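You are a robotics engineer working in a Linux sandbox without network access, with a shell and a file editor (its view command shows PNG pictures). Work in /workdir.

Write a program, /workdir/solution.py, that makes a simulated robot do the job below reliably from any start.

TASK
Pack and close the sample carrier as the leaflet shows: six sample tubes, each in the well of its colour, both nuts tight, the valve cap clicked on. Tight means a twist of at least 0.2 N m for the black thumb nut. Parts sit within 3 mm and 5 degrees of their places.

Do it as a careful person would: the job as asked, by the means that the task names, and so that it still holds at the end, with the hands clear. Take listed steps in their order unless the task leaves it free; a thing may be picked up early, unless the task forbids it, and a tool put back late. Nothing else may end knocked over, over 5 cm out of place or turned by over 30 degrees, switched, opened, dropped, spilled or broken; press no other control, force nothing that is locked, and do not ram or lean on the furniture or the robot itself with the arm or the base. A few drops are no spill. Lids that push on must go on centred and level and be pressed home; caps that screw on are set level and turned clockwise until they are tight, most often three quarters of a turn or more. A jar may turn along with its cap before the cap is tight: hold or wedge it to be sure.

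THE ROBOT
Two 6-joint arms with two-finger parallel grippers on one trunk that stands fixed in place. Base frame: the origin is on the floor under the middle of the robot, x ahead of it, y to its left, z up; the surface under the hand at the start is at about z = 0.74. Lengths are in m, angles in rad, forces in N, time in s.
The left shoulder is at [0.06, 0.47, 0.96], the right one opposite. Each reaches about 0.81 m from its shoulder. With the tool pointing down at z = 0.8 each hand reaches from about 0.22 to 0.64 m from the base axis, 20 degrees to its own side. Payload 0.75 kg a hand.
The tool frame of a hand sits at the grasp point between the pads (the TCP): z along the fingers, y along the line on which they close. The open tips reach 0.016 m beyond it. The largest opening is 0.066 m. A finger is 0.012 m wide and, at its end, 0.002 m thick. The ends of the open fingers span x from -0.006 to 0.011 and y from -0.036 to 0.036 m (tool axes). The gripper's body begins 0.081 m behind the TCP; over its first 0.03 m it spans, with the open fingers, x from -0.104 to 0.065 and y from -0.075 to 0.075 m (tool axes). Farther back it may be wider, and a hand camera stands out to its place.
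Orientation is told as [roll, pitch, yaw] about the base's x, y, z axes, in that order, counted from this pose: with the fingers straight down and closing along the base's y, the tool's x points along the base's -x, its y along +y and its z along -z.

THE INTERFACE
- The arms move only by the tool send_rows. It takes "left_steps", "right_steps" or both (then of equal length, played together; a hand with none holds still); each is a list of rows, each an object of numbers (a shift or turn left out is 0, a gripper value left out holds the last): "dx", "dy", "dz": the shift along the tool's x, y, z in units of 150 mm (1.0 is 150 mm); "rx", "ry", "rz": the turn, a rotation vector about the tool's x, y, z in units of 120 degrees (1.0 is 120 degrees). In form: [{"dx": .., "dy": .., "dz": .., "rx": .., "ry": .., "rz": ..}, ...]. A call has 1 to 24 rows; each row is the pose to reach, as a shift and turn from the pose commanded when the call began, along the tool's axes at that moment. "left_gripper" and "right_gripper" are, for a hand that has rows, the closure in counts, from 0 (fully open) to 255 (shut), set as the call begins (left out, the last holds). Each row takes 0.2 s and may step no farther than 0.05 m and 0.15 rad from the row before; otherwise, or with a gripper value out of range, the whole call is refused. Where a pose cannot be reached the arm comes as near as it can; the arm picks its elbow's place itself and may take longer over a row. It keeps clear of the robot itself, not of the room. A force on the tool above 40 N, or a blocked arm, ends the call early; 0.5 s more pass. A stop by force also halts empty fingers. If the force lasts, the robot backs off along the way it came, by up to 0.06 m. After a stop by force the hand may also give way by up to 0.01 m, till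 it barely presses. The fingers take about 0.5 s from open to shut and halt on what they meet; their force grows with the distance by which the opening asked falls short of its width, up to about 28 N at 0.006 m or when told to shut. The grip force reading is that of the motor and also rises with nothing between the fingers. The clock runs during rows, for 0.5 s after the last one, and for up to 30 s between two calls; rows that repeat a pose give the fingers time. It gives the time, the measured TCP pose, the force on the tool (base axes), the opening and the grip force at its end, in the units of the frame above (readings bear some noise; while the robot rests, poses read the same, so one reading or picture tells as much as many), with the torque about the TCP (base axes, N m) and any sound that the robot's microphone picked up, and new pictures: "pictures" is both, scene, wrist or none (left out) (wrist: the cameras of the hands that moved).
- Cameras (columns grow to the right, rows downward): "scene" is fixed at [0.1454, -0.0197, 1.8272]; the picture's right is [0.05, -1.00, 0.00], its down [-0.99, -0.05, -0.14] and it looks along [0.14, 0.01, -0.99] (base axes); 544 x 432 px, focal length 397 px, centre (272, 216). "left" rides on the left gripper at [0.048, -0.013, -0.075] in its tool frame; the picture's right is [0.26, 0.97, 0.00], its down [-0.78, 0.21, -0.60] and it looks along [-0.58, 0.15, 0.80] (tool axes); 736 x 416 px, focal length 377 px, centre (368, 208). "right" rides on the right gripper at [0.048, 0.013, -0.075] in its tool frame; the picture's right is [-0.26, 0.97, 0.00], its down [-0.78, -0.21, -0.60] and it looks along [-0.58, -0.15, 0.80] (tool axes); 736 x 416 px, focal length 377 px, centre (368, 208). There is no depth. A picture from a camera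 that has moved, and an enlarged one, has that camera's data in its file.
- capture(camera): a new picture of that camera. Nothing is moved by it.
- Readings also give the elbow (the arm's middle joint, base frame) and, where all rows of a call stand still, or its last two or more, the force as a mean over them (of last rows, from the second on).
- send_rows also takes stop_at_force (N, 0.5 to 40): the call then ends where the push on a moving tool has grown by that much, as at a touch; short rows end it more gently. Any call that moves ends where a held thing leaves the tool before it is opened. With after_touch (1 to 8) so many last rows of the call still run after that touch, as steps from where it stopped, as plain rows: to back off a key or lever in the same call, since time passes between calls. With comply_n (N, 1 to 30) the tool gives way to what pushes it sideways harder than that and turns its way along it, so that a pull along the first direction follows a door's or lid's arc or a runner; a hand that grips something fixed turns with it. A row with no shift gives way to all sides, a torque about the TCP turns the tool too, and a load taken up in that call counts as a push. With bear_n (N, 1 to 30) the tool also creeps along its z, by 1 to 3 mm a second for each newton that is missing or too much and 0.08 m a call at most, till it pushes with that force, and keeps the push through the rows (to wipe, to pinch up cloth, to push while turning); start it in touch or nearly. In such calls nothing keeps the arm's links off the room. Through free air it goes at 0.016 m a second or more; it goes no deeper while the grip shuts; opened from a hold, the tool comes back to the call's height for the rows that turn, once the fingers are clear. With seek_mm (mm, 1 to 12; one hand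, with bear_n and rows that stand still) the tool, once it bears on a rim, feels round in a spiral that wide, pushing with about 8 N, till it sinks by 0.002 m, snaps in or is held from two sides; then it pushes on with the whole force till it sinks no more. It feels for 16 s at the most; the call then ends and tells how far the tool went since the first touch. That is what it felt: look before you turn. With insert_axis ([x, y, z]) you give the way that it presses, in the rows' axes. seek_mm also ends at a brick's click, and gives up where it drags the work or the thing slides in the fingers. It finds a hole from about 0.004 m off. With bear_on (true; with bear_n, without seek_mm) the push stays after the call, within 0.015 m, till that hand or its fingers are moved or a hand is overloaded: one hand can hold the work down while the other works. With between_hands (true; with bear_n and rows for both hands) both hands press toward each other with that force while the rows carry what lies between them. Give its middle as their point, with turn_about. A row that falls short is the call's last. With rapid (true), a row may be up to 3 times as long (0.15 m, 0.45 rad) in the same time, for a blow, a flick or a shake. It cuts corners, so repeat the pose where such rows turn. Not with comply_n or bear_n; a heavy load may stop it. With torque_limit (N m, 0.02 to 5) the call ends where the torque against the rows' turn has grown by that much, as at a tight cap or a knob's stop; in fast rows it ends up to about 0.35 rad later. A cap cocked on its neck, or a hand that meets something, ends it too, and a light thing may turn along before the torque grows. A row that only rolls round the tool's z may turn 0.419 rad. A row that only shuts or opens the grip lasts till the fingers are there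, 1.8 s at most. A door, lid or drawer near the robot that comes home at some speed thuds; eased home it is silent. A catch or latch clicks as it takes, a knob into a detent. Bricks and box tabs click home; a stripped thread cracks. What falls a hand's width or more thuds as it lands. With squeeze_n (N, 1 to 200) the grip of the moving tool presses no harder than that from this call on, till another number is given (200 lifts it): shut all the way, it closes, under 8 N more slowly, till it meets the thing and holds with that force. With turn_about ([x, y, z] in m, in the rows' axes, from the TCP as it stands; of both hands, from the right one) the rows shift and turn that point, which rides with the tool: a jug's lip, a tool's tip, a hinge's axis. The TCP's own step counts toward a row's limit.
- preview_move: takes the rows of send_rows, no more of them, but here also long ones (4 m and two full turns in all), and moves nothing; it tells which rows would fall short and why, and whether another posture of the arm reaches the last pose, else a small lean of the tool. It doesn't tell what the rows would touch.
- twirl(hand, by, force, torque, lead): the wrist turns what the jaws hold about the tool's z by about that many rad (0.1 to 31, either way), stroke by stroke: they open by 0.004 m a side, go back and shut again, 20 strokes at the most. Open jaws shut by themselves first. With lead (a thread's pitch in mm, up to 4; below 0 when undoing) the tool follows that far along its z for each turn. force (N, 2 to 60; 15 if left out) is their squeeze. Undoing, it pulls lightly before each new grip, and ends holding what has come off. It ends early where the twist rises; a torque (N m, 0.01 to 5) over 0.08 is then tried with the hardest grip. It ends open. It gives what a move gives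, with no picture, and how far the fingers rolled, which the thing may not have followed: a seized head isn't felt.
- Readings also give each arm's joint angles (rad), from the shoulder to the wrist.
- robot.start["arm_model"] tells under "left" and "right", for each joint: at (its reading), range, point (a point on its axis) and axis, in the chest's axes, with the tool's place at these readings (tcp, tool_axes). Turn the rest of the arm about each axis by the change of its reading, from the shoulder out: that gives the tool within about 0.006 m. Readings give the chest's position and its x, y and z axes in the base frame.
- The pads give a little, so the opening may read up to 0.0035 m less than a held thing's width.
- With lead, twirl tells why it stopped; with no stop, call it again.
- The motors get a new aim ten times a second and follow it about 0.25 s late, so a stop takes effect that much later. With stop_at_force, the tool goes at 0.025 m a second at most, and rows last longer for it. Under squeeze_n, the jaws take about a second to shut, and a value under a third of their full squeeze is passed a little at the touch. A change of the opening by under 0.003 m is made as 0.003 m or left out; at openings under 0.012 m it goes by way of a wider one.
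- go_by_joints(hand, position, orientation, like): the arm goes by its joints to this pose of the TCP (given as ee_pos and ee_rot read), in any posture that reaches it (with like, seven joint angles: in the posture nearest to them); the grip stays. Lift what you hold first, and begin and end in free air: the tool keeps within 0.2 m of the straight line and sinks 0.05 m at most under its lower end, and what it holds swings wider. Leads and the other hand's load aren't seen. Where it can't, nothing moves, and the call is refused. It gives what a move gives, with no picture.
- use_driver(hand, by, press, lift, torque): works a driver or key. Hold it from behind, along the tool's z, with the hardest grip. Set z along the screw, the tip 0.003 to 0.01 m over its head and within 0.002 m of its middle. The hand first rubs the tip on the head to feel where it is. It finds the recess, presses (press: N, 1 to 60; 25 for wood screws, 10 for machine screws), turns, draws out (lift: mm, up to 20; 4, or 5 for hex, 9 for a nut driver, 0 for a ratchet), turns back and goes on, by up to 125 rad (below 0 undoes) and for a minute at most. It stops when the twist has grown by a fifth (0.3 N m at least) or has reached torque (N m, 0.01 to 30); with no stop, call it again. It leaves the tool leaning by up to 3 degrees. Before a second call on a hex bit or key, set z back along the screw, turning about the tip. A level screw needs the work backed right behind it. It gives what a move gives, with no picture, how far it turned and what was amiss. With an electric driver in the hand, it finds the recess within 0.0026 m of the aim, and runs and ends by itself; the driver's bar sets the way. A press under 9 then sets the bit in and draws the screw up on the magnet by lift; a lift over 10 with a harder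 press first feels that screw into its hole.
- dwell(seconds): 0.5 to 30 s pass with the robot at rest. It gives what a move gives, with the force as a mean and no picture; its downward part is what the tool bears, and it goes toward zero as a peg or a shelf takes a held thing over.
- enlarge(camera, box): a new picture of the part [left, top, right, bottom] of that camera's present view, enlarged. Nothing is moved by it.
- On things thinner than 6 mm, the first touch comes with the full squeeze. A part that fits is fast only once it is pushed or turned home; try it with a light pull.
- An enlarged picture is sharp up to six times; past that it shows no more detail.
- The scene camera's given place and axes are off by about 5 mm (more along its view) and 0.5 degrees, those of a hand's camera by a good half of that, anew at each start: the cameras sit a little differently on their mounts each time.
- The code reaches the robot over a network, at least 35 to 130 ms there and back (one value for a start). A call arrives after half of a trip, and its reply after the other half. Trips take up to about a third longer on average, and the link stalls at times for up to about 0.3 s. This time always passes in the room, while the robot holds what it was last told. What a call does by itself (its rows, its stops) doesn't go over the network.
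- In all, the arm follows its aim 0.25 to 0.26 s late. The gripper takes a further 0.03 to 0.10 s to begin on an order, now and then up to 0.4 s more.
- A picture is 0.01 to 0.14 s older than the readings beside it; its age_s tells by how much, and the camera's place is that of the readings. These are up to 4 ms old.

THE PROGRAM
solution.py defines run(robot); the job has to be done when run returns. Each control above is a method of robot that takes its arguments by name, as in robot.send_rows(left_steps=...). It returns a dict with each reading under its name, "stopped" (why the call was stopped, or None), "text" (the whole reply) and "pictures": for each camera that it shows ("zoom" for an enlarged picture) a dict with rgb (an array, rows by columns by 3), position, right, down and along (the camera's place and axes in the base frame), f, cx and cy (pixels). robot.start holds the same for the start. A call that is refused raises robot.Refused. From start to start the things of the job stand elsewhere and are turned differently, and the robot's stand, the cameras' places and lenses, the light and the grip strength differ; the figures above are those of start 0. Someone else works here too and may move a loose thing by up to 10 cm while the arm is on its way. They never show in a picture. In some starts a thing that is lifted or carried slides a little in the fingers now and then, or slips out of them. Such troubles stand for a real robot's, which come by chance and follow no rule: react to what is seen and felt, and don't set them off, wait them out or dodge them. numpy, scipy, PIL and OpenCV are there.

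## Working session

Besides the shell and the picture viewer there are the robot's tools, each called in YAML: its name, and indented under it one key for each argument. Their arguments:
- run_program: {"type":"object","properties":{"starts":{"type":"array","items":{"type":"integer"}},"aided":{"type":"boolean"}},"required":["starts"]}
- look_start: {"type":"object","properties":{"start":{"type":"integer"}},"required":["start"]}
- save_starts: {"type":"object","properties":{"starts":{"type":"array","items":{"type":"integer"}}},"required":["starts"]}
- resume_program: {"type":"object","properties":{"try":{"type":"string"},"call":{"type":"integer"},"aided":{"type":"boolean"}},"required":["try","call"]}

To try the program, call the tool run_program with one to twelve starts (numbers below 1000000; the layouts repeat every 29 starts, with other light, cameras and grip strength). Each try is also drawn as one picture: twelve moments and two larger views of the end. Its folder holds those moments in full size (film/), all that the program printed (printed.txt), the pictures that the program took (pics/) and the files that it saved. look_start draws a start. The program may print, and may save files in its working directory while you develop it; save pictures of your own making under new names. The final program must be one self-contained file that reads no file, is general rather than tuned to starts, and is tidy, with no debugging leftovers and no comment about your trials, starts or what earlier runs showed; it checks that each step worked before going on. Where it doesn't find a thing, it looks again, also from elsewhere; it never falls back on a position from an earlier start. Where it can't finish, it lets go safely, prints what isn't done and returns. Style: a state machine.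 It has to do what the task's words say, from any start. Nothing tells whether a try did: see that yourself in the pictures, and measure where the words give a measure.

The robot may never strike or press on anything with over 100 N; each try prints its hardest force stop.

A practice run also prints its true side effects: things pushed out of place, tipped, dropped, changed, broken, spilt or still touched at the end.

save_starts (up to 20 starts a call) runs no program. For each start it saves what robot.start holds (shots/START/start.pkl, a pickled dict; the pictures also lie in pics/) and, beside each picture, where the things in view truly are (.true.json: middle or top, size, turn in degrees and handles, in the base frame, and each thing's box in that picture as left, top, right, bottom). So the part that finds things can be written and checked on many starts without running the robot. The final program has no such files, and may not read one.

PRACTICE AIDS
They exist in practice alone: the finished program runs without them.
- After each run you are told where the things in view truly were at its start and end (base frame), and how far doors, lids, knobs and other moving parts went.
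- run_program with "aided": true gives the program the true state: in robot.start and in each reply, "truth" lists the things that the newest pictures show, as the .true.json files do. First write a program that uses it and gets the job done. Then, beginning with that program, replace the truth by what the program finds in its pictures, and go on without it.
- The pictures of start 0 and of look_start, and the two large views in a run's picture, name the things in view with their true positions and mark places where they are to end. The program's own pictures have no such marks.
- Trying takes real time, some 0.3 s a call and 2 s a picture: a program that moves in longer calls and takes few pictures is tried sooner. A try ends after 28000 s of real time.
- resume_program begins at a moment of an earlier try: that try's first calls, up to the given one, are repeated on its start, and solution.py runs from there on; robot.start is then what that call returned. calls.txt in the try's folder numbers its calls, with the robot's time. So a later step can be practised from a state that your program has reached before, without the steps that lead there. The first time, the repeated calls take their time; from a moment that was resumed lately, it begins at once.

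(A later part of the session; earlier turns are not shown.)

run_program:
  starts: [249,250,251,252,253,254,255,256,257,258,259,260]

```text
start 249: the program ran to its end; ended at 1895 s after 888 calls; force stops 0; side effects: none; picture: runs/036_start249/film.png
truly, at the start (base frame, m): carrier base middle [0.5, 0.09, 0.759], turned -90.0 degrees; gasket ring middle [0.38, 0.389, 0.753], turned -77.0 degrees; desiccant cartridge middle [0.311, -0.117, 0.782], turned 102.0 degrees; keeper disc middle [0.389, -0.205, 0.75], turned -175.0 degrees; carrier bell middle [0.542, 0.348, 0.801], turned 87.0 degrees; red sample tube middle [0.711, -0.116, 0.771], turned 107.0 degrees; yellow sample tube middle [0.342, -0.032, 0.771], turned 55.0 degrees; green sample tube middle [0.332, 0.032, 0.771], turned 154.0 degrees; blue sample tube middle [0.665, -0.213, 0.771], turned 154.0 degrees; white sample tube middle [0.371, 0.088, 0.771], turned 5.0 degrees; orange sample tube middle [0.658, -0.124, 0.771], turned 36.0 degrees; black thumb nut middle [0.387, 0.28, 0.747], turned 2.0 degrees; black thumb nut middle [0.625, 0.2, 0.747], turned 116.0 degrees; valve cap middle [0.441, -0.071, 0.748], turned -40.0 degrees; purple sample tube middle [0.509, -0.231, 0.775], turned -61.0 degrees; sample holder middle [0.535, -0.165, 0.749], turned -90.0 degrees
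truly, at the end (base frame, m): carrier base middle [0.496, 0.089, 0.759], turned -87.0 degrees; gasket ring middle [0.496, 0.088, 0.758], turned -74.0 degrees; desiccant cartridge middle [0.496, 0.089, 0.799], turned 126.0 degrees; keeper disc middle [0.495, 0.089, 0.828], turned -132.0 degrees; carrier bell middle [0.496, 0.089, 0.821], turned 93.0 degrees; red sample tube middle [0.514, 0.06, 0.788], turned 96.0 degrees; yellow sample tube middle [0.53, 0.091, 0.788], turned 58.0 degrees; blue sample tube middle [0.476, 0.118, 0.788], turned -163.0 degrees; white sample tube middle [0.461, 0.087, 0.788], turned 18.0 degrees; orange sample tube middle [0.479, 0.058, 0.788], turned -28.0 degrees; black thumb nut middle [0.49, 0.184, 0.776], turned 30.0 degrees; black thumb nut middle [0.501, -0.006, 0.776], turned -4.0 degrees; valve cap middle [0.496, 0.089, 0.879], turned -31.0 degrees; gasket rest middle [0.377, 0.388, 0.745], turned -78.0 degrees; purple sample tube middle [0.509, -0.231, 0.775], turned -61.0 degrees
t=1895 The carrier is packed and closed.

start 250: the program ran to its end; ended at 1539 s after 699 calls; force stops 0; side effects: none; picture: runs/036_start250/film.png
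truly, at the start (base frame, m): carrier base middle [0.415, 0.128, 0.759], turned -91.0 degrees; gasket ring middle [0.334, 0.35, 0.753], turned -111.0 degrees; desiccant cartridge middle [0.276, 0.041, 0.782], turned 78.0 degrees; keeper disc middle [0.353, -0.052, 0.75], turned 86.0 degrees; carrier bell middle [0.516, 0.4, 0.801], turned -88.0 degrees; red sample tube middle [0.559, -0.272, 0.771], turned -175.0 degrees; yellow sample tube middle [0.603, 0.039, 0.771], turned 97.0 degrees; green sample tube middle [0.615, -0.045, 0.771], turned 133.0 degrees; blue sample tube middle [0.523, 0.08, 0.771], turned -108.0 degrees; white sample tube middle [0.34, -0.18, 0.771], turned -165.0 degrees; orange sample tube middle [0.582, 0.107, 0.771], turned 126.0 degrees; black thumb nut middle [0.537, 0.183, 0.747], turned -166.0 degrees; valve cap middle [0.286, 0.09, 0.748], turned 111.0 degrees; purple sample tube middle [0.459, -0.181, 0.775], turned -61.0 degrees; sample holder middle [0.485, -0.115, 0.749], turned -90.0 degrees; gasket rest middle [0.334, 0.35, 0.745], turned -111.0 degrees
truly, at the end (base frame, m): carrier base middle [0.411, 0.128, 0.759], turned -90.0 degrees; gasket ring middle [0.411, 0.128, 0.758], turned -125.0 degrees; desiccant cartridge middle [0.411, 0.127, 0.799], turned 108.0 degrees; keeper disc middle [0.412, 0.128, 0.829], turned 106.0 degrees; carrier bell middle [0.411, 0.127, 0.822], turned -90.0 degrees; yellow sample tube middle [0.446, 0.128, 0.788], turned 168.0 degrees; green sample tube middle [0.429, 0.158, 0.788], turned -87.0 degrees; blue sample tube middle [0.394, 0.158, 0.788], turned -98.0 degrees; orange sample tube middle [0.394, 0.098, 0.788], turned 142.0 degrees; black thumb nut middle [0.411, 0.223,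 0.776], turned -65.0 degrees; black thumb nut middle [0.411, 0.033, 0.776], turned -147.0 degrees; valve cap middle [0.411, 0.127, 0.879], turned 110.0 degrees; gasket rest middle [0.332, 0.351, 0.745], turned -109.0 degrees; purple sample tube middle [0.459, -0.181, 0.775], turned -61.0 degrees
t=1539 The carrier is packed and closed.

start 251: the program ran to its end; ended at 1936 s after 902 calls; force stops 0; side effects: none; picture: runs/036_start251/film.png
truly, at the start (base frame, m): carrier base middle [0.48, 0.093, 0.759], turned -96.0 degrees; gasket ring middle [0.365, 0.343, 0.753], turned -94.0 degrees; desiccant cartridge middle [0.447, -0.21, 0.782], turned -173.0 degrees; keeper disc middle [0.345, -0.204, 0.75], turned -25.0 degrees; carrier bell middle [0.552, 0.379, 0.801], turned -104.0 degrees; red sample tube middle [0.648, -0.081, 0.771], turned 7.0 degrees; yellow sample tube middle [0.667, -0.248, 0.771], turned 41.0 degrees; green sample tube middle [0.4, -0.058, 0.771], turned -3.0 degrees; blue sample tube middle [0.725, -0.164, 0.771], turned -115.0 degrees; white sample tube middle [0.342, -0.047, 0.771], turned -157.0 degrees; orange sample tube middle [0.639, 0.185, 0.771], turned 136.0 degrees; black thumb nut middle [0.45, -0.073, 0.747], turned 90.0 degrees; black thumb nut middle [0.348, 0.181, 0.747], turned 37.0 degrees; valve cap middle [0.595, -0.006, 0.748], turned 31.0 degrees; purple sample tube middle [0.509, -0.231, 0.775], turned -61.0 degrees; sample holder middle [0.535, -0.165, 0.749], turned -90.0 degrees
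truly, at the end (base frame, m): carrier base middle [0.479, 0.087, 0.759], turned -97.0 degrees; gasket ring middle [0.479, 0.087, 0.758], turned -118.0 degrees; desiccant cartridge middle [0.479, 0.087, 0.799], turned -124.0 degrees; keeper disc middle [0.479, 0.087, 0.828], turned 10.0 degrees; carrier bell middle [0.479, 0.087, 0.821], turned -97.0 degrees; green sample tube middle [0.5, 0.116, 0.788], turned 15.0 degrees; blue sample tube middle [0.465, 0.12, 0.788], turned -65.0 degrees; white sample tube middle [0.444, 0.092, 0.788], turned -137.0 degrees; orange sample tube middle [0.458, 0.06, 0.788], turned 136.0 degrees; black thumb nut middle [0.468, -0.007, 0.776], turned -43.0 degrees; black thumb nut middle [0.49, 0.182, 0.776], turned 38.0 degrees; valve cap middle [0.479, 0.087, 0.879], turned 12.0 degrees; gasket rest middle [0.361, 0.343, 0.745], turned -92.0 degrees; purple sample tube middle [0.509, -0.231, 0.775], turned -61.0 degrees
t=1936 The carrier is packed and closed.

start 252: the program ran to its end; ended at 1752 s after 817 calls; force stops 0; side effects: none; picture: runs/036_start252/film.png
truly, at the start (base frame, m): carrier base middle [0.568, 0.112, 0.759], turned 179.0 degrees; gasket ring middle [0.418, 0.432, 0.753], turned -107.0 degrees; desiccant cartridge middle [0.351, 0.143, 0.782], turned 178.0 degrees; keeper disc middle [0.43, -0.05, 0.75], turned -90.0 degrees; carrier bell middle [0.605, 0.528, 0.801], turned -103.0 degrees; red sample tube middle [0.691, -0.08, 0.771], turned 36.0 degrees; yellow sample tube middle [0.603, -0.21, 0.771], turned -61.0 degrees; green sample tube middle [0.47, 0.284, 0.771], turned -46.0 degrees; blue sample tube middle [0.391, -0.158, 0.771], turned 25.0 degrees;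 white sample tube middle [0.459, -0.182, 0.771], turned -34.0 degrees; orange sample tube middle [0.397, 0.075, 0.771], turned 39.0 degrees; black thumb nut middle [0.541, 0.261, 0.747], turned -49.0 degrees; black thumb nut middle [0.404, 0.304, 0.747], turned -31.0 degrees; valve cap middle [0.371, 0.254, 0.748], turned -58.0 degrees; purple sample tube middle [0.559, -0.131, 0.775], turned -61.0 degrees; gasket rest middle [0.418, 0.432, 0.745], turned -107.0 degrees
truly, at the end (base frame, m): carrier base middle [0.426, 0.214, 0.759], turned 146.0 degrees; gasket ring middle [0.426, 0.214, 0.758], turned 136.0 degrees; desiccant cartridge middle [0.426, 0.214, 0.799], turned 150.0 degrees; keeper disc middle [0.426, 0.214, 0.829], turned -102.0 degrees; carrier bell middle [0.427, 0.214, 0.821], turned 146.0 degrees; red sample tube middle [0.391, 0.217, 0.788], turned 83.0 degrees; yellow sample tube middle [0.407, 0.185, 0.788], turned 0.0 degrees; green sample tube middle [0.442, 0.183, 0.788], turned -118.0 degrees; orange sample tube middle [0.411, 0.246, 0.788], turned 26.0 degrees; black thumb nut middle [0.505, 0.162, 0.776], turned 175.0 degrees; black thumb nut middle [0.347, 0.267, 0.776], turned -58.0 degrees; valve cap middle [0.427, 0.214, 0.879], turned -28.0 degrees; gasket rest middle [0.412, 0.431, 0.745], turned -103.0 degrees
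t=1752 The carrier is packed and closed.

start 253: the program ran to its end; ended at 1588 s after 762 calls; force stops 0; side effects: none; picture: runs/036_start253/film.png
truly, at the start (base frame, m): carrier base middle [0.476, 0.27, 0.759], turned 87.0 degrees; gasket ring middle [0.318, 0.479, 0.753], turned -100.0 degrees; desiccant cartridge middle [0.324, 0.29, 0.782], turned -9.0 degrees; keeper disc middle [0.294, 0.091, 0.75], turned 126.0 degrees; carrier bell middle [0.54, 0.544, 0.801], turned 1.0 degrees; red sample tube middle [0.605, -0.081, 0.771], turned -110.0 degrees; yellow sample tube middle [0.572, 0.122, 0.771], turned 177.0 degrees; green sample tube middle [0.401, 0.092, 0.771], turned -180.0 degrees; blue sample tube middle [0.337, -0.097, 0.771], turned -91.0 degrees; white sample tube middle [0.402, -0.087, 0.771], turned -37.0 degrees; orange sample tube middle [0.474, -0.155, 0.771], turned 68.0 degrees; black thumb nut middle [0.247, 0.191, 0.747], turned -131.0 degrees; black thumb nut middle [0.282, -0.021, 0.747], turned -60.0 degrees; valve cap middle [0.462, 0.437, 0.748], turned -141.0 degrees; purple sample tube middle [0.459, -0.081, 0.775], turned -61.0 degrees; gasket rest middle [0.318, 0.479, 0.745], turned -100.0 degrees
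truly, at the end (base frame, m): carrier base middle [0.476, 0.27, 0.759], turned 87.0 degrees; gasket ring middle [0.476, 0.27, 0.758], turned -138.0 degrees; desiccant cartridge middle [0.475, 0.27, 0.799], turned -10.0 degrees; keeper disc middle [0.475, 0.27, 0.828], turned 167.0 degrees; carrier bell middle [0.476, 0.27, 0.822], turned -93.0 degrees; red sample tube middle [0.459, 0.301, 0.788], turned -30.0 degrees; yellow sample tube middle [0.44, 0.271, 0.788], turned -163.0 degrees; green sample tube middle [0.456, 0.24, 0.788], turned -180.0 degrees; orange sample tube middle [0.495, 0.299, 0.788], turned 118.0 degrees; black thumb nut middle [0.48, 0.365, 0.776], turned 63.0 degrees; black thumb nut middle [0.471, 0.175, 0.776], turned 155.0 degrees; valve cap middle [0.476, 0.269, 0.879], turned -171.0 degrees; gasket rest middle [0.316, 0.478, 0.745], turned -100.0 degrees
t=609 Setback in SEAT: stopped in row 5 (left hand): the held thing left the tool; the commanded pose is now the measured one
t=1588 The carrier is packed and closed.

start 254: the program did not end by itself; ended at 628 s after 436 calls; force stops 0; side effects: none; picture: runs/036_start254/film.png
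truly, at the start (base frame, m): carrier base middle [0.502, 0.235, 0.759], turned -88.0 degrees; gasket ring middle [0.416, 0.494, 0.753], turned -113.0 degrees; desiccant cartridge middle [0.395, 0.238, 0.782], turned 175.0 degrees; keeper disc middle [0.371, -0.087, 0.75], turned 141.0 degrees; carrier bell middle [0.582, 0.528, 0.801], turned 88.0 degrees; red sample tube middle [0.319, 0.112, 0.771], turned -11.0 degrees; yellow sample tube middle [0.407, 0.021, 0.771], turned 86.0 degrees; green sample tube middle [0.298, 0.362, 0.771], turned 134.0 degrees; blue sample tube middle [0.617, 0.134, 0.771], turned 81.0 degrees; white sample tube middle [0.343, 0.039, 0.771], turned -95.0 degrees; orange sample tube middle [0.625, 0.032, 0.771], turned -93.0 degrees; black thumb nut middle [0.387, 0.19, 0.747], turned -134.0 degrees; black thumb nut middle [0.367, 0.139, 0.747], turned -18.0 degrees; valve cap middle [0.645, 0.242, 0.748], turned 80.0 degrees; purple sample tube middle [0.509, -0.081, 0.775], turned -61.0 degrees; sample holder middle [0.535, -0.015, 0.749], turned -90.0 degrees
truly, at the end (base frame, m): carrier base middle [0.502, 0.235, 0.759], turned -88.0 degrees; gasket ring middle [0.407, 0.535, 0.748], turned -121.0 degrees; desiccant cartridge middle [0.395, 0.238, 0.782], turned 175.0 degrees; keeper disc middle [0.371, -0.087, 0.75], turned 141.0 degrees; carrier bell middle [0.582, 0.528, 0.801], turned 88.0 degrees; red sample tube middle [0.319, 0.112, 0.771], turned -11.0 degrees; yellow sample tube middle [0.407, 0.021, 0.771], turned 86.0 degrees; green sample tube middle [0.298, 0.362, 0.771], turned 134.0 degrees; blue sample tube middle [0.617, 0.134, 0.771], turned 81.0 degrees; white sample tube middle [0.343, 0.039, 0.771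], turned -95.0 degrees; orange sample tube middle [0.625, 0.032, 0.771], turned -93.0 degrees; black thumb nut middle [0.387, 0.19, 0.747], turned -134.0 degrees; black thumb nut middle [0.367, 0.139, 0.747], turned -18.0 degrees; valve cap middle [0.306, -0.018, 0.748], turned 40.0 degrees; purple sample tube middle [0.509, -0.081, 0.775], turned -61.0 degrees; sample holder middle [0.535, -0.015, 0.749], turned -90.0 degrees
t=252 Setback in SEAT: stopped in row 5 (left hand): the held thing left the tool; the commanded pose is now the measured one
t=341 Setback in PICK: the gasket was not gripped
t=478 Setback in PICK: the gasket was not gripped

start 255: the program ran to its end; ended at 1597 s after 747 calls; force stops 0; side effects: none; picture: runs/036_start255/film.png
truly, at the start (base frame, m): carrier base middle [0.474, 0.218, 0.759], turned -93.0 degrees; gasket ring middle [0.374, 0.447, 0.753], turned -74.0 degrees; desiccant cartridge middle [0.348, 0.114, 0.782], turned -22.0 degrees; keeper disc middle [0.324, -0.063, 0.75], turned -167.0 degrees; carrier bell middle [0.61, 0.547, 0.801], turned 168.0 degrees; red sample tube middle [0.462, 0.003, 0.771], turned 75.0 degrees; yellow sample tube middle [0.444, -0.157, 0.771], turned -28.0 degrees; green sample tube middle [0.341, -0.197, 0.771], turned -28.0 degrees; blue sample tube middle [0.632, 0.262, 0.771], turned 42.0 degrees; white sample tube middle [0.314, 0.27, 0.771], turned -3.0 degrees; orange sample tube middle [0.625, 0.043, 0.771], turned 38.0 degrees; black thumb nut middle [0.364, 0.336, 0.747], turned -124.0 degrees; black thumb nut middle [0.296, 0.194, 0.747], turned -46.0 degrees; valve cap middle [0.407, 0.023, 0.748], turned 134.0 degrees; gasket rest middle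 [0.374, 0.447, 0.745], turned -74.0 degrees; purple sample tube middle [0.509, -0.131, 0.775], turned -61.0 degrees
truly, at the end (base frame, m): carrier base middle [0.472, 0.22, 0.759], turned -91.0 degrees; gasket ring middle [0.472, 0.22, 0.758], turned -107.0 degrees; desiccant cartridge middle [0.472, 0.22, 0.799], turned -2.0 degrees; keeper disc middle [0.472, 0.219, 0.829], turned -136.0 degrees; carrier bell middle [0.472, 0.219, 0.822], turned 89.0 degrees; green sample tube middle [0.49, 0.25, 0.788], turned 14.0 degrees; blue sample tube middle [0.455, 0.251, 0.788], turned 22.0 degrees; white sample tube middle [0.436, 0.221, 0.788], turned -51.0 degrees; black thumb nut middle [0.474, 0.315, 0.776], turned -133.0 degrees; black thumb nut middle [0.47, 0.125, 0.776], turned 143.0 degrees; valve cap middle [0.472, 0.219, 0.879], turned 154.0 degrees; gasket rest middle [0.372, 0.448, 0.745], turned -75.0 degrees
t=530 Setback in PICK: the bell is not where it was seen
t=1597 The carrier is packed and closed.

start 256: the program ran to its end; ended at 1575 s after 766 calls; force stops 0; side effects: none; picture: runs/036_start256/film.png
truly, at the start (base frame, m): carrier base middle [0.45, 0.09, 0.759], turned -90.0 degrees; gasket ring middle [0.294, 0.33, 0.753], turned -84.0 degrees; desiccant cartridge middle [0.59, 0.076, 0.782], turned -147.0 degrees; keeper disc middle [0.303, -0.131, 0.75], turned 172.0 degrees; carrier bell middle [0.52, 0.408, 0.801], turned 8.0 degrees; red sample tube middle [0.609, -0.249, 0.771], turned 170.0 degrees; yellow sample tube middle [0.351, -0.302, 0.771], turned -53.0 degrees; green sample tube middle [0.576, -0.178, 0.771], turned -25.0 degrees; blue sample tube middle [0.574, -0.031, 0.771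], turned -8.0 degrees; white sample tube middle [0.469, -0.314, 0.771], turned 27.0 degrees; orange sample tube middle [0.25, 0.018, 0.771], turned 18.0 degrees; black thumb nut middle [0.353, 0.433, 0.747], turned 111.0 degrees; black thumb nut middle [0.33, 0.085, 0.747], turned -151.0 degrees; valve cap middle [0.263, 0.192, 0.748], turned -38.0 degrees; purple sample tube middle [0.459, -0.231, 0.775], turned -61.0 degrees; sample holder middle [0.485, -0.165, 0.749], turned -90.0 degrees
truly, at the end (base frame, m): carrier base middle [0.444, 0.09, 0.759], turned -87.0 degrees; gasket ring middle [0.444, 0.09, 0.758], turned -106.0 degrees; desiccant cartridge middle [0.444, 0.09, 0.799], turned -163.0 degrees; keeper disc middle [0.443, 0.09, 0.828], turned -175.0 degrees; carrier bell middle [0.444, 0.09, 0.822], turned -87.0 degrees; red sample tube middle [0.463, 0.061, 0.788], turned -76.0 degrees; blue sample tube middle [0.425, 0.12, 0.788], turned 95.0 degrees; white sample tube middle [0.409, 0.089, 0.788], turned 50.0 degrees; orange sample tube middle [0.428, 0.059, 0.788], turned 42.0 degrees; black thumb nut middle [0.439, 0.185, 0.776], turned 176.0 degrees; black thumb nut middle [0.449, -0.005, 0.776], turned 58.0 degrees; valve cap middle [0.444, 0.089, 0.879], turned -27.0 degrees; gasket rest middle [0.293, 0.331, 0.745], turned -84.0 degrees; purple sample tube middle [0.459, -0.231, 0.775], turned -61.0 degrees
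t=1575 The carrier is packed and closed.

start 257: the program ran to its end; ended at 1749 s after 872 calls; force stops 0; side effects: none; picture: runs/036_start257/film.png
truly, at the start (base frame, m): carrier base middle [0.44, 0.063, 0.759], turned -91.0 degrees; gasket ring middle [0.302, 0.357, 0.753], turned -95.0 degrees; desiccant cartridge middle [0.383, -0.237, 0.782], turned -81.0 degrees; keeper disc middle [0.339, -0.139, 0.75], turned -84.0 degrees; carrier bell middle [0.488, 0.346, 0.801], turned -78.0 degrees; red sample tube middle [0.451, -0.14, 0.775], turned -32.0 degrees; yellow sample tube middle [0.302, -0.275, 0.771], turned 48.0 degrees; green sample tube middle [0.507, -0.38, 0.771], turned -78.0 degrees; blue sample tube middle [0.693, -0.233, 0.771], turned -65.0 degrees; white sample tube middle [0.562, 0.112, 0.771], turned -75.0 degrees; orange sample tube middle [0.321, 0.011, 0.771], turned 80.0 degrees; black thumb nut middle [0.337, 0.256, 0.747], turned -164.0 degrees; valve cap middle [0.324, 0.107, 0.748], turned -21.0 degrees; purple sample tube middle [0.439, -0.228, 0.775], turned -68.0 degrees; sample holder middle [0.473, -0.165, 0.749], turned -97.0 degrees; gasket rest middle [0.302, 0.357, 0.745], turned -95.0 degrees
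truly, at the end (base frame, m): carrier base middle [0.438, 0.063, 0.759], turned -92.0 degrees; gasket ring middle [0.438, 0.063, 0.758], turned -143.0 degrees; desiccant cartridge middle [0.438, 0.062, 0.799], turned -23.0 degrees; keeper disc middle [0.438, 0.062, 0.828], turned -45.0 degrees; carrier bell middle [0.439, 0.062, 0.822], turned -92.0 degrees; red sample tube middle [0.455, 0.032, 0.788], turned 47.0 degrees; yellow sample tube middle [0.473, 0.062, 0.788], turned 27.0 degrees; white sample tube middle [0.404, 0.064, 0.788], turned -95.0 degrees; orange sample tube middle [0.42, 0.033, 0.788], turned 81.0 degrees; black thumb nut middle [0.435, -0.032, 0.776], turned 79.0 degrees; valve cap middle [0.439, 0.062, 0.879], turned -64.0 degrees; gasket rest middle [0.299, 0.357, 0.745], turned -94.0 degrees; purple sample tube middle [0.439, -0.228, 0.775], turned -68.0 degrees
t=1632 Setback in PICK: the valve cap is not where it was seen
t=1749 The carrier is packed and closed.

start 258: the program ran to its end; ended at 1664 s after 797 calls; force stops 0; side effects: none; picture: runs/036_start258/film.png
truly, at the start (base frame, m): carrier base middle [0.551, 0.142, 0.759], turned 108.0 degrees; gasket ring middle [0.425, 0.399, 0.753], turned -98.0 degrees; desiccant cartridge middle [0.626, -0.149, 0.782], turned -38.0 degrees; keeper disc middle [0.383, -0.084, 0.75], turned -90.0 degrees; carrier bell middle [0.639, 0.494, 0.801], turned -179.0 degrees; red sample tube middle [0.483, -0.129, 0.775], turned -123.0 degrees; yellow sample tube middle [0.651, -0.239, 0.771], turned 23.0 degrees; green sample tube middle [0.395, 0.094, 0.771], turned 115.0 degrees; blue sample tube middle [0.303, -0.026, 0.771], turned -118.0 degrees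; white sample tube middle [0.626, -0.061, 0.771], turned 5.0 degrees; orange sample tube middle [0.537, -0.257, 0.771], turned -62.0 degrees; black thumb nut middle [0.35, 0.255, 0.747], turned 97.0 degrees; black thumb nut middle [0.351, 0.028, 0.747], turned 62.0 degrees; valve cap middle [0.407, -0.181, 0.748], turned -156.0 degrees; purple sample tube middle [0.477, -0.173, 0.775], turned -69.0 degrees; sample holder middle [0.511, -0.111, 0.749], turned -98.0 degrees
truly, at the end (base frame, m): carrier base middle [0.42, 0.212, 0.759], turned 148.0 degrees; gasket ring middle [0.421, 0.212, 0.758], turned -62.0 degrees; desiccant cartridge middle [0.42, 0.212, 0.799], turned 23.0 degrees; keeper disc middle [0.421, 0.212, 0.828], turned -21.0 degrees; carrier bell middle [0.421, 0.212, 0.821], turned 148.0 degrees; red sample tube middle [0.386, 0.213, 0.788], turned -113.0 degrees; yellow sample tube middle [0.402, 0.182, 0.788], turned 114.0 degrees; green sample tube middle [0.437, 0.181, 0.788], turned 165.0 degrees; blue sample tube middle [0.456, 0.211, 0.788], turned -40.0 degrees; black thumb nut middle [0.34, 0.263, 0.776], turned 167.0 degrees; black thumb nut middle [0.501, 0.161, 0.776], turned -47.0 degrees; valve cap middle [0.421, 0.212, 0.879], turned -116.0 degrees; gasket rest middle [0.424, 0.399, 0.745], turned -98.0 degrees
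t=1664 The carrier is packed and closed.

start 259: the program ran to its end; ended at 1625 s after 743 calls; force stops 0; side effects: none; picture: runs/036_start259/film.png
truly, at the start (base frame, m): carrier base middle [0.45, 0.19, 0.759], turned -90.0 degrees; gasket ring middle [0.313, 0.46, 0.753], turned -84.0 degrees; desiccant cartridge middle [0.464, -0.221, 0.782], turned 82.0 degrees; keeper disc middle [0.303, -0.094, 0.75], turned -101.0 degrees; carrier bell middle [0.492, 0.541, 0.801], turned 81.0 degrees; red sample tube middle [0.352, 0.142, 0.771], turned -171.0 degrees; yellow sample tube middle [0.595, -0.065, 0.771], turned 136.0 degrees; green sample tube middle [0.323, 0.275, 0.771], turned -110.0 degrees; blue sample tube middle [0.651, -0.092, 0.771], turned 45.0 degrees; white sample tube middle [0.588, 0.167, 0.771], turned 95.0 degrees; orange sample tube middle [0.288, 0.065, 0.771], turned 81.0 degrees; black thumb nut middle [0.461, 0.354, 0.747], turned -19.0 degrees; black thumb nut middle [0.364, 0.357, 0.747], turned -113.0 degrees; valve cap middle [0.407, -0.014, 0.748], turned 63.0 degrees; purple sample tube middle [0.459, -0.131, 0.775], turned -61.0 degrees; sample holder middle [0.485, -0.065, 0.749], turned -90.0 degrees
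truly, at the end (base frame, m): carrier base middle [0.448, 0.19, 0.759], turned -90.0 degrees; desiccant cartridge middle [0.448, 0.19, 0.799], turned 142.0 degrees; keeper disc middle [0.448, 0.19, 0.828], turned -71.0 degrees; carrier bell middle [0.448, 0.189, 0.821], turned 90.0 degrees; red sample tube middle [0.465, 0.16, 0.788], turned -161.0 degrees; blue sample tube middle [0.43, 0.22, 0.788], turned -154.0 degrees; white sample tube middle [0.413, 0.19, 0.788], turned 95.0 degrees; orange sample tube middle [0.43, 0.16, 0.788], turned 103.0 degrees; black thumb nut middle [0.448, 0.095, 0.776], turned 152.0 degrees; black thumb nut middle [0.447, 0.285, 0.776], turned -138.0 degrees; valve cap middle [0.448, 0.189, 0.879], turned 63.0 degrees; gasket rest middle [0.311, 0.46, 0.745], turned -85.0 degrees
t=1625 The carrier is packed and closed.

start 260: the program ran to its end; ended at 2261 s after 1015 calls; force stops 0; side effects: none; picture: runs/036_start260/film.png
truly, at the start (base frame, m): carrier base middle [0.471, 0.173, 0.759], turned 88.0 degrees; gasket ring middle [0.381, 0.387, 0.753], turned -94.0 degrees; desiccant cartridge middle [0.639, -0.228, 0.782], turned 159.0 degrees; keeper disc middle [0.332, -0.107, 0.75], turned -10.0 degrees; carrier bell middle [0.576, 0.445, 0.801], turned 175.0 degrees; red sample tube middle [0.615, 0.02, 0.771], turned -14.0 degrees; yellow sample tube middle [0.337, 0.06, 0.771], turned 2.0 degrees; green sample tube middle [0.292, 0.196, 0.771], turned 160.0 degrees; blue sample tube middle [0.425, 0.018, 0.771], turned 165.0 degrees; white sample tube middle [0.632, -0.172, 0.771], turned -143.0 degrees; orange sample tube middle [0.428, -0.131, 0.771], turned -81.0 degrees;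 black thumb nut middle [0.458, 0.551, 0.747], turned 146.0 degrees; black thumb nut middle [0.598, 0.141, 0.747], turned -152.0 degrees; valve cap middle [0.318, 0.286, 0.748], turned -25.0 degrees; gasket rest middle [0.381, 0.387, 0.745], turned -94.0 degrees; purple sample tube middle [0.509, -0.181, 0.775], turned -61.0 degrees
truly, at the end (base frame, m): carrier base middle [0.468, 0.172, 0.759], turned 86.0 degrees; gasket ring middle [0.468, 0.172, 0.758], turned -113.0 degrees; desiccant cartridge middle [0.468, 0.172, 0.799], turned -137.0 degrees; keeper disc middle [0.469, 0.172, 0.828], turned 38.0 degrees; carrier bell middle [0.469, 0.172, 0.822], turned 86.0 degrees; red sample tube middle [0.453, 0.204, 0.788], turned 73.0 degrees; blue sample tube middle [0.484, 0.141, 0.788], turned -158.0 degrees; orange sample tube middle [0.488, 0.201, 0.788], turned -42.0 degrees; black thumb nut middle [0.475, 0.267, 0.776], turned 111.0 degrees; black thumb nut middle [0.461, 0.077, 0.776], turned 41.0 degrees; valve cap middle [0.469, 0.172, 0.879], turned -25.0 degrees; gasket rest middle [0.378, 0.387, 0.745], turned -92.0 degrees
t=568 Setback in SHIFT: stopped in row 5 (right hand): the held thing left the tool; the commanded pose is now the measured one
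t=716 Setback in PICK: stopped in row 5 (left hand): the held thing left the tool; the commanded pose is now the measured one
t=2261 The carrier is packed and closed.
```

```bash
cd /workdir; ls runs/036_start254; tail -25 runs/036_start254/printed.txt | cut -c1-200; tail -5 runs/036_start254/calls.txt | cut -c1-200; grep -v "^  #" runs/036_start254/trace.txt | tail -60 | cut -c1-170
```

```text
calls.txt
film
film.png
pics
printed.txt
solution.py
t=252 Setback in SEAT: stopped in row 5 (left hand): the held thing left the tool; the commanded pose is now the measured one
t=341 Setback in PICK: the gasket was not gripped
t=478 Setback in PICK: the gasket was not gripped
432 620.5 s send_rows
433 620.8 s enlarge
434 623.1 s send_rows
435 628.0 s send_rows
436 628.5 s enlargegrep: runs/036_start254/trace.txt: No such file or directory
```

View /workdir/runs/036_start254/film.png

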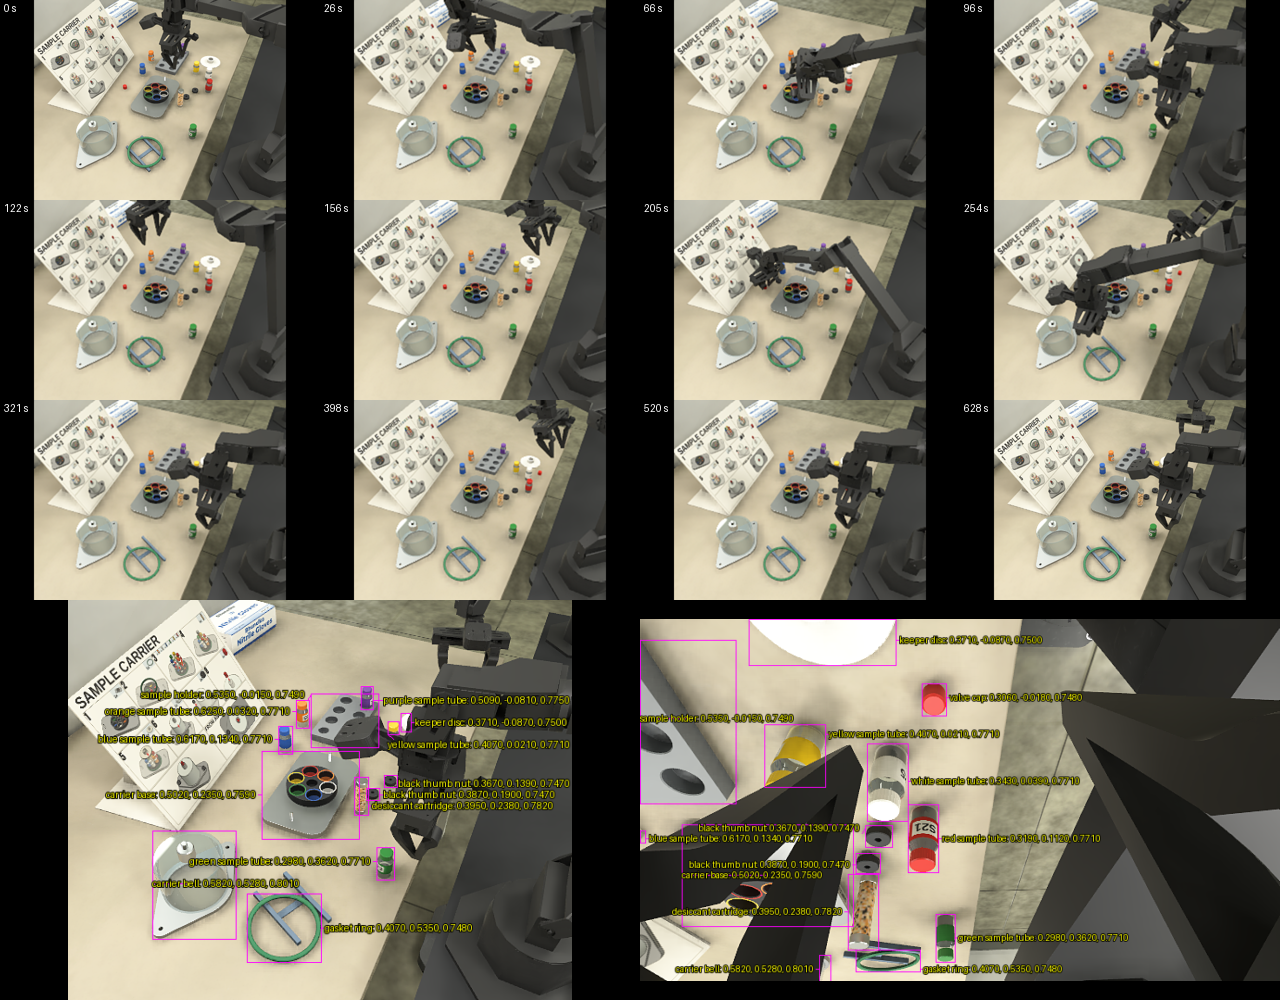

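```bash
cd /workdir; free -m; nproc; ulimit -a | grep -i "mem\|cpu"; cat /sys/fs/cgroup/memory.max /sys/fs/cgroup/memory.peak 2>/dev/null; cat /sys/fs/cgroup/memory.events 2>/dev/null; dmesg 2>/dev/null | tail -5; df -h /workdir | tail -1; awk '{t=$2; if (t-p>4.5 && NR>130) printf "%s:%s(+%.0f %s) ", $1,t,t-p,$3; p=t}' runs/036_start254/calls.txt; echo; ls runs/036_start254/pics | wc -l; ls runs/036_start254/pics | tail -4; du -sh runs
```

```text
               total        used        free      shared  buff/cache   available
Mem:            3984         392        3370          13         461        3592
Swap:              0           0           0
2
max locked memory           (kbytes, -l) 8192
max memory size             (kbytes, -m) unlimited
cpu time                   (seconds, -t) unlimited
virtual memory              (kbytes, -v) unlimited
/dev/vda        252G  8.5G   73G  11% /
148:228.9(+5 s) 150:235.0(+5 s) 166:262.6(+5 s) 207:314.8(+5 s) 209:321.1(+6 s) 211:327.2(+5 s) 225:353.1(+5 s) 298:436.7(+5 s) 302:447.1(+5 s) 304:453.5(+6 s) 306:459.6(+5 s) 322:489.5(+5 s) 395:573.2(+5 s) 430:610.1(+5 s) 431:615.8(+6 s) 432:620.5(+5 s) 435:628.0(+5 s) 
340
479_zoom.json
479_zoom.png
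482_zoom.json
482_zoom.png
6.9G	runs
```

```bash
cd /workdir; wc -l src/*; cat mk.sh; cat src/h_find.py
```

```text
   133 src/a_head.py
   245 src/b_arm.py
   279 src/c_vision.py
   314 src/d_parts.py
   111 src/e_eyes.py
   274 src/f_plan.py
   414 src/g_hand.py
   209 src/h_find.py
   431 src/i_job.py
  2410 total
# sh mk.sh [resume-run]  : development build
cat src/[a-i]_*.py exp/dev2.py > solution.py
[ -n "$1" ] && sed -i "s/^RESUME=None/RESUME='$1'/" solution.py
python3 -m py_compile solution.py


# ---------------------------------------------------------------- finding the parts on the table

PALETTE = dict(table=(200, 188, 160), grey=(190, 189, 181), beads=(195, 160, 115), red=(240, 90, 85),
               orange=(265, 160, 75), yellow=(265, 240, 105), green=(105, 165, 110), blue=(100, 140, 220),
               purple=(150, 105, 190))
TINTS = (*PALETTE, 'white', 'dark')
UNSEEN = len(TINTS)
PAINTS = {**{tint: tint for tint in TINTS}, 'white': 'white grey', 'orange': 'orange beads'}
RESTING = np.array([5 * MM, 5 * MM, 0.2 * MM, 0.001, 0.001, 0.08])


def chroma(rgb):
    rgb = np.asarray(rgb, np.float32) + 3
    return rgb / rgb.sum(-1, keepdims=True)


def mark_tints(views):
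    """Names the colour of each pixel in one camera's views, with the table as the measure of light and cast."""
    fingers = np.max([view.cue('bright') for view in views], 0)
    fingers = cv2.dilate(np.uint8(fingers < 0.45 * np.percentile(fingers, 75)), np.ones((7, 7))) > 0
    samples = np.array([view.rgb[~fingers][::23] for view in views])
    table = np.median(samples.reshape(-1, 3), 0)
    palette = chroma(list(PALETTE.values()))
    for view, colours in zip(views, samples):
        apart = np.linalg.norm(chroma(colours) - chroma(table), axis=1)
        smooth = view.cue('any')
        rgb = smooth * np.float32(PALETTE['table'] / np.median(colours[apart <= np.percentile(apart, 30)], 0))
        tints = (2 * chroma(rgb) @ palette.T - np.square(palette).sum(1)).argmax(-1)
        level = rgb.max(-1)
        tints[(tints == TINTS.index('grey')) & (level > 215) | (smooth.min(-1) > 235 * view.gain)] = TINTS.index('white')
        tints[(tints <= TINTS.index('grey')) & (level < 110) | (level < 45)] = TINTS.index('dark')
        tints[fingers] = UNSEEN
        view.hidden, view.tints = np.float32(fingers), np.uint8(tints)


def ring(*radii, at=(0, 0)):
    return np.concatenate([at + radius * MM * spokes(np.arange(1 + 3 * radius) * 2 * np.pi / (1 + 3 * radius))[:, :2]
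                           for radius in radii])


def strip(start, end, *sides):
    return np.array([(x, y) for x in np.arange(start, end + 1) for y in sides]) * MM


def belt(discs, *margins):
    return np.concatenate([rounded(np.array(discs) + [0, 0, margin * MM], 0, '').points[:, :2] for margin in margins])


def tube_marks(colour):
    paint = PAINTS[colour]
    return [(60, ring(4, 8, 10), paint, 1), (28, ring(5, 10, 12), 'not table', 0.75), (56, ring(0, 4, 8), colour, 0.6),
            (60, ring(19), 'not ' + paint, 0.6), (15, ring(24, 34), 'table', 0.6)]


def standing_marks():
    """What shows each part, in the order of search: heights in mm, places, their tints, the share that is enough."""
    metal = 'white grey'
    nut = [(12, ring(5, 8, 10), 'dark', 1), (12, ring(18), 'not dark', 1), (0, ring(22), 'table', 0.7)]
    return {
        'base': [(33, ring(10, 30, 40, 48), 'not table white', 1), (33, ring(20, 35, 50), 'not table white grey dark', 0.2),
                 (15, belt(PLATE, -6), metal, 1), (15, ring(10, 20, at=(0.085, 0)), metal, 1),
                 (15, ring(10, 20, at=(-0.085, 0)), metal, 1), (5, belt(PLATE, 10), 'table', 0.9)],
        'holder': [(18, belt(RACK, -4), 'grey', 0.9), (18, strip(-80, 80, -22, 22), 'grey dark', 0.9),
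                   (5, belt(RACK, 10), 'table', 0.9)],
        'keeper': [(3, ring(26, 34, 43), metal, 1), (3, ring(34, 43), 'white', 0.8), (0, ring(53, 57), 'table', 1)],
        'bell': [(8, belt(FLANGE, -5), metal, 1), (8, ring(8, at=(0.09, 0)), metal, 0.8), (8, ring(8, at=(-0.09, 0)), metal, 0.8),
                 (4, belt(FLANGE, 7), 'table', 0.8), (105, ring(0, 5, 10), metal + ' dark', 0.7)],
        'gasket': [(13, ring(55, 56, 57), 'green', 1), (13, ring(47, 66), 'not green', 1)],
        **{f'{colour} tube': tube_marks(colour) for colour in ('purple', *COLOURS) if colour != 'white'},
        'desiccant': [(25, ring(0, 4, 8), 'beads orange', 0.7), (55, ring(0, 4, 8), 'beads orange', 0.6),
                      (82, ring(0, 4, 8), 'not beads orange', 1), (82, ring(0, 4, 8), 'not table', 0.6), (15, ring(24, 34), 'table', 0.6),
                      (50, ring(19), 'not beads orange', 0.7)],
        'white tube': tube_marks('white'),
        'first nut': nut,
        'second nut': nut,
        'valve cap': [(11, ring(0, 3, 5), 'red', 1), (11, ring(14), 'not red', 1), (0, ring(18), 'table', 0.7)]}


def lying_marks(part):
    """The same for a part on its side, with its axis along x; none for one that cannot lie so."""
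    if part.name == 'desiccant':
        return [(11, strip(14, 40, -6, 0, 6), 'beads orange', 0.9), (11, strip(44, 70, -6, 0, 6), 'beads orange', 0.9),
                (11, np.r_[strip(-6, 6, 0), strip(78, 90, 0)], 'not beads orange', 0.9),
                (11, strip(0, 84, -18, 18), 'table', 0.7)]
    if part.is_tube:
        paint = PAINTS[part.name.split()[0]]
        return [(14, strip(20, 38, -10, 0, 10), paint + ' white grey', 0.8), (14, strip(53, 60, -7, 0, 7), paint, 0.9),
                (14, strip(67, 72, -6, 0, 6), 'not ' + paint, 0.8), (14, strip(0, 10, -6, 0, 6), 'not ' + paint, 0.6),
                (14, strip(15, 62, -20, 20), 'table', 0.7)]
    return []


MARKS = standing_marks()


class Survey:
    """Views of the table from above, in which the parts are sought by their colours."""
    CORNER, SPAN = np.array([0.15, -0.55]), np.array([0.65, 1.3])

    def __init__(self, views):
        self.views = views
        self.tints = [view.tints.copy() for view in views]

    def counts(self, height, names, step):
        """For each place at that height, how many views show one of those tints, and how many show it at all."""
        plane = np.array([[0, step, self.CORNER[0]], [step, 0, self.CORNER[1]], [0, 0, TABLE + height], [0, 0, 1]])
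        wanted = np.zeros(256, np.uint8)
        wanted[:UNSEEN] = np.isin(TINTS, names.split()) != names.startswith('not')
        agree = seen = 0
        for view, tints in zip(self.views, self.tints):
            lens = np.c_[view.f * np.eye(3, 2), [*view.centre, 1]]
            laid = cv2.warpPerspective(tints, lens @ inv(view.pose)[:3] @ plane, np.int32(self.SPAN / step)[::-1].tolist(),
                                       flags=cv2.INTER_NEAREST | cv2.WARP_INVERSE_MAP, borderValue=UNSEEN)
            agree, seen = agree + cv2.LUT(laid, wanted), seen + np.uint8(laid < UNSEEN)
        return np.dstack([agree, seen]).astype(np.float32)

    @staticmethod
    def shares(counts, cells):
        """The share of views that agree with a mark, for every place of its part; little seen counts for little."""
        cells = np.round(cells).astype(int)
        reach = abs(cells).max()
        kernel = np.zeros((2 * reach + 1,) * 2, np.float32)
        np.add.at(kernel, tuple((cells + reach).T), 1 / len(cells))
        sums = np.maximum(cv2.filter2D(counts, -1, kernel, borderType=cv2.BORDER_CONSTANT), 0)
        return (sums[..., 0] + 0.08) / (sums[..., 1] + 0.3)

    def candidates(self, marks, yaws, near=None):
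        """Scores and poses of the places where the marks agree best, the best first; near narrows the search."""
        step = 0.005 if abs(marks[-1][1]).max() > 0.09 or len(marks) > 4 and len(yaws) > 1 else 0.0025
        counts, scores = [self.counts(height * MM, names, step) for height, _, names, _ in marks], []
        for yaw in yaws:
            shares = np.minimum([self.shares(count, places @ turn(Z * yaw)[:2, :2].T / step) / enough
                                 for count, (_, places, _, enough) in zip(counts, marks)], 1)
            scores.append(np.sqrt(shares.min(0) * shares.mean(0)))
        best, turns = np.max(scores, 0), np.argmax(scores, 0)
        if near is not None:
            best *= np.linalg.norm(self.CORNER + step * np.dstack(np.indices(best.shape)) - near[:2], axis=2) < 0.14
        for _ in range(4):
            cell = np.unravel_index(best.argmax(), best.shape)
            if best[cell] > 0.52:
                yield best[cell], upright([*self.CORNER + step * np.array(cell), TABLE], yaws[turns[cell]])
            cv2.circle(best, (int(cell[1]), int(cell[0])), int(0.02 / step), 0, -1)

    def proven(self, part, shape, pose):
        """The pose fitted to the shape's edges, and the share of these that show."""
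        middle = carry(pose, [Z * part.height / 2])
        views = [view for view in self.views if view.shows(view.pixels(middle))[0]] or self.views
        fit = refine(views, shape, pose, slack_as_posed(RESTING, pose), (6, 4, 3, 2))
        return fit.support, levelled(fit.pose)

    def seek(self, part, marks, shape, foot=lambda place: 0.0):
        """How well the part shows where it shows best, and its pose there; foot tells on what it stands at a place."""
        turnable = part.radius > 0.07
        postures = [(marks, HEADINGS / 2 if turnable else [0.0], np.eye(4))]
        if part.handled and lying_marks(part):
            postures.append((lying_marks(part), HEADINGS, shift(z=part.radius) @ turn(Y * np.pi / 2)))
        found = [(0.0, None)]
        for marks, yaws, posture in postures:
            for score, pose in self.candidates(marks, yaws):
                support, pose = self.proven(part, shape, shift(z=foot(pose[:3, 3])) @ pose @ posture)
                doubts = sum(flat(pose[:3, 3] - old[:3, 3]) < 0.015 and lies(old) == lies(pose) for old in part.missed_at)
                found.append((0.6 * score + 0.4 * support - 0.1 * doubts, pose))
                if found[-1][0] > 0.8:
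                    break
        return max(found, key=by_score)

    def follow(self, base):
        """How well the base's outline shows where it was or not far from there, and its pose."""
        best = self.proven(base, plate_shape, base.pose)
        if best[0] < 0.6:
            for _, place in self.candidates(MARKS['base'][2:], HEADINGS / 2, base.place):
                for yaw in (0, -7, 7, -14, 14):
                    if best[0] < 0.6:
                        rough = self.proven(base, plate_shape, spun(place, yaw * DEG))[1]
                        best = max(best, self.proven(base, plate_shape, rough), key=by_score)
        return best[0], spun(best[1], np.pi * round(wrapped(yaw_of(base.pose) - yaw_of(best[1])) / np.pi))

    def share(self, place, height, places, names):
        """The share of pixels at those places round a place that have one of the tints."""
        points = np.c_[places + place[:2], np.full(len(places), TABLE + height)]
        tints = []
        for view in self.views:
            pixels = view.pixels(points)
            tints += [TINTS[view.tints[row, column]] for column, row in np.int32(pixels[view.shows(pixels)].round())]
        return np.isin(tints, names.split()).sum() / (len(tints) + 1)

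    def table_front(self, nearest):
        """How far ahead the table begins: the last rise in brightness all across, short of the nearest thing on it."""
        aheads = np.arange(0.13, nearest + 0.02, 0.004)
        grid, rises = np.stack(np.meshgrid(aheads, np.arange(-0.2, 0.3, 0.01), TABLE), -1)[:, :, 0], []
        for view in self.views:
            pixels = view.pixels(grid)
            level = np.ma.array(np.log(sample(view.cue('bright'), pixels) + 10), mask=~view.shows(pixels))
            rises.append(level[:, 6:] - level[:, :-6])
        edges = aheads[3:-3][np.ma.median(np.ma.concatenate(rises), 0).filled(0) > 0.2]
        return edges[-1] - 0.01 if len(edges) else nearest - 0.01

    def account_for(self, part):
        """Blanks a part that is known, so that it is not taken for another."""
        for view, tints in zip(self.views, self.tints):
            covered = np.zeros_like(tints)
            for hull in part.hulls(part.pose, 2 * MM):
                cv2.fillConvexPoly(covered, cv2.convexHull(np.int32(view.pixels(hull))), 1)
            if part.name == 'holder':
                tints[(covered > 0) & np.isin(tints, [TINTS.index('grey'), TINTS.index('dark')])] = TINTS.index('table')
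            else:
                tints[covered > 0] = UNSEEN
```

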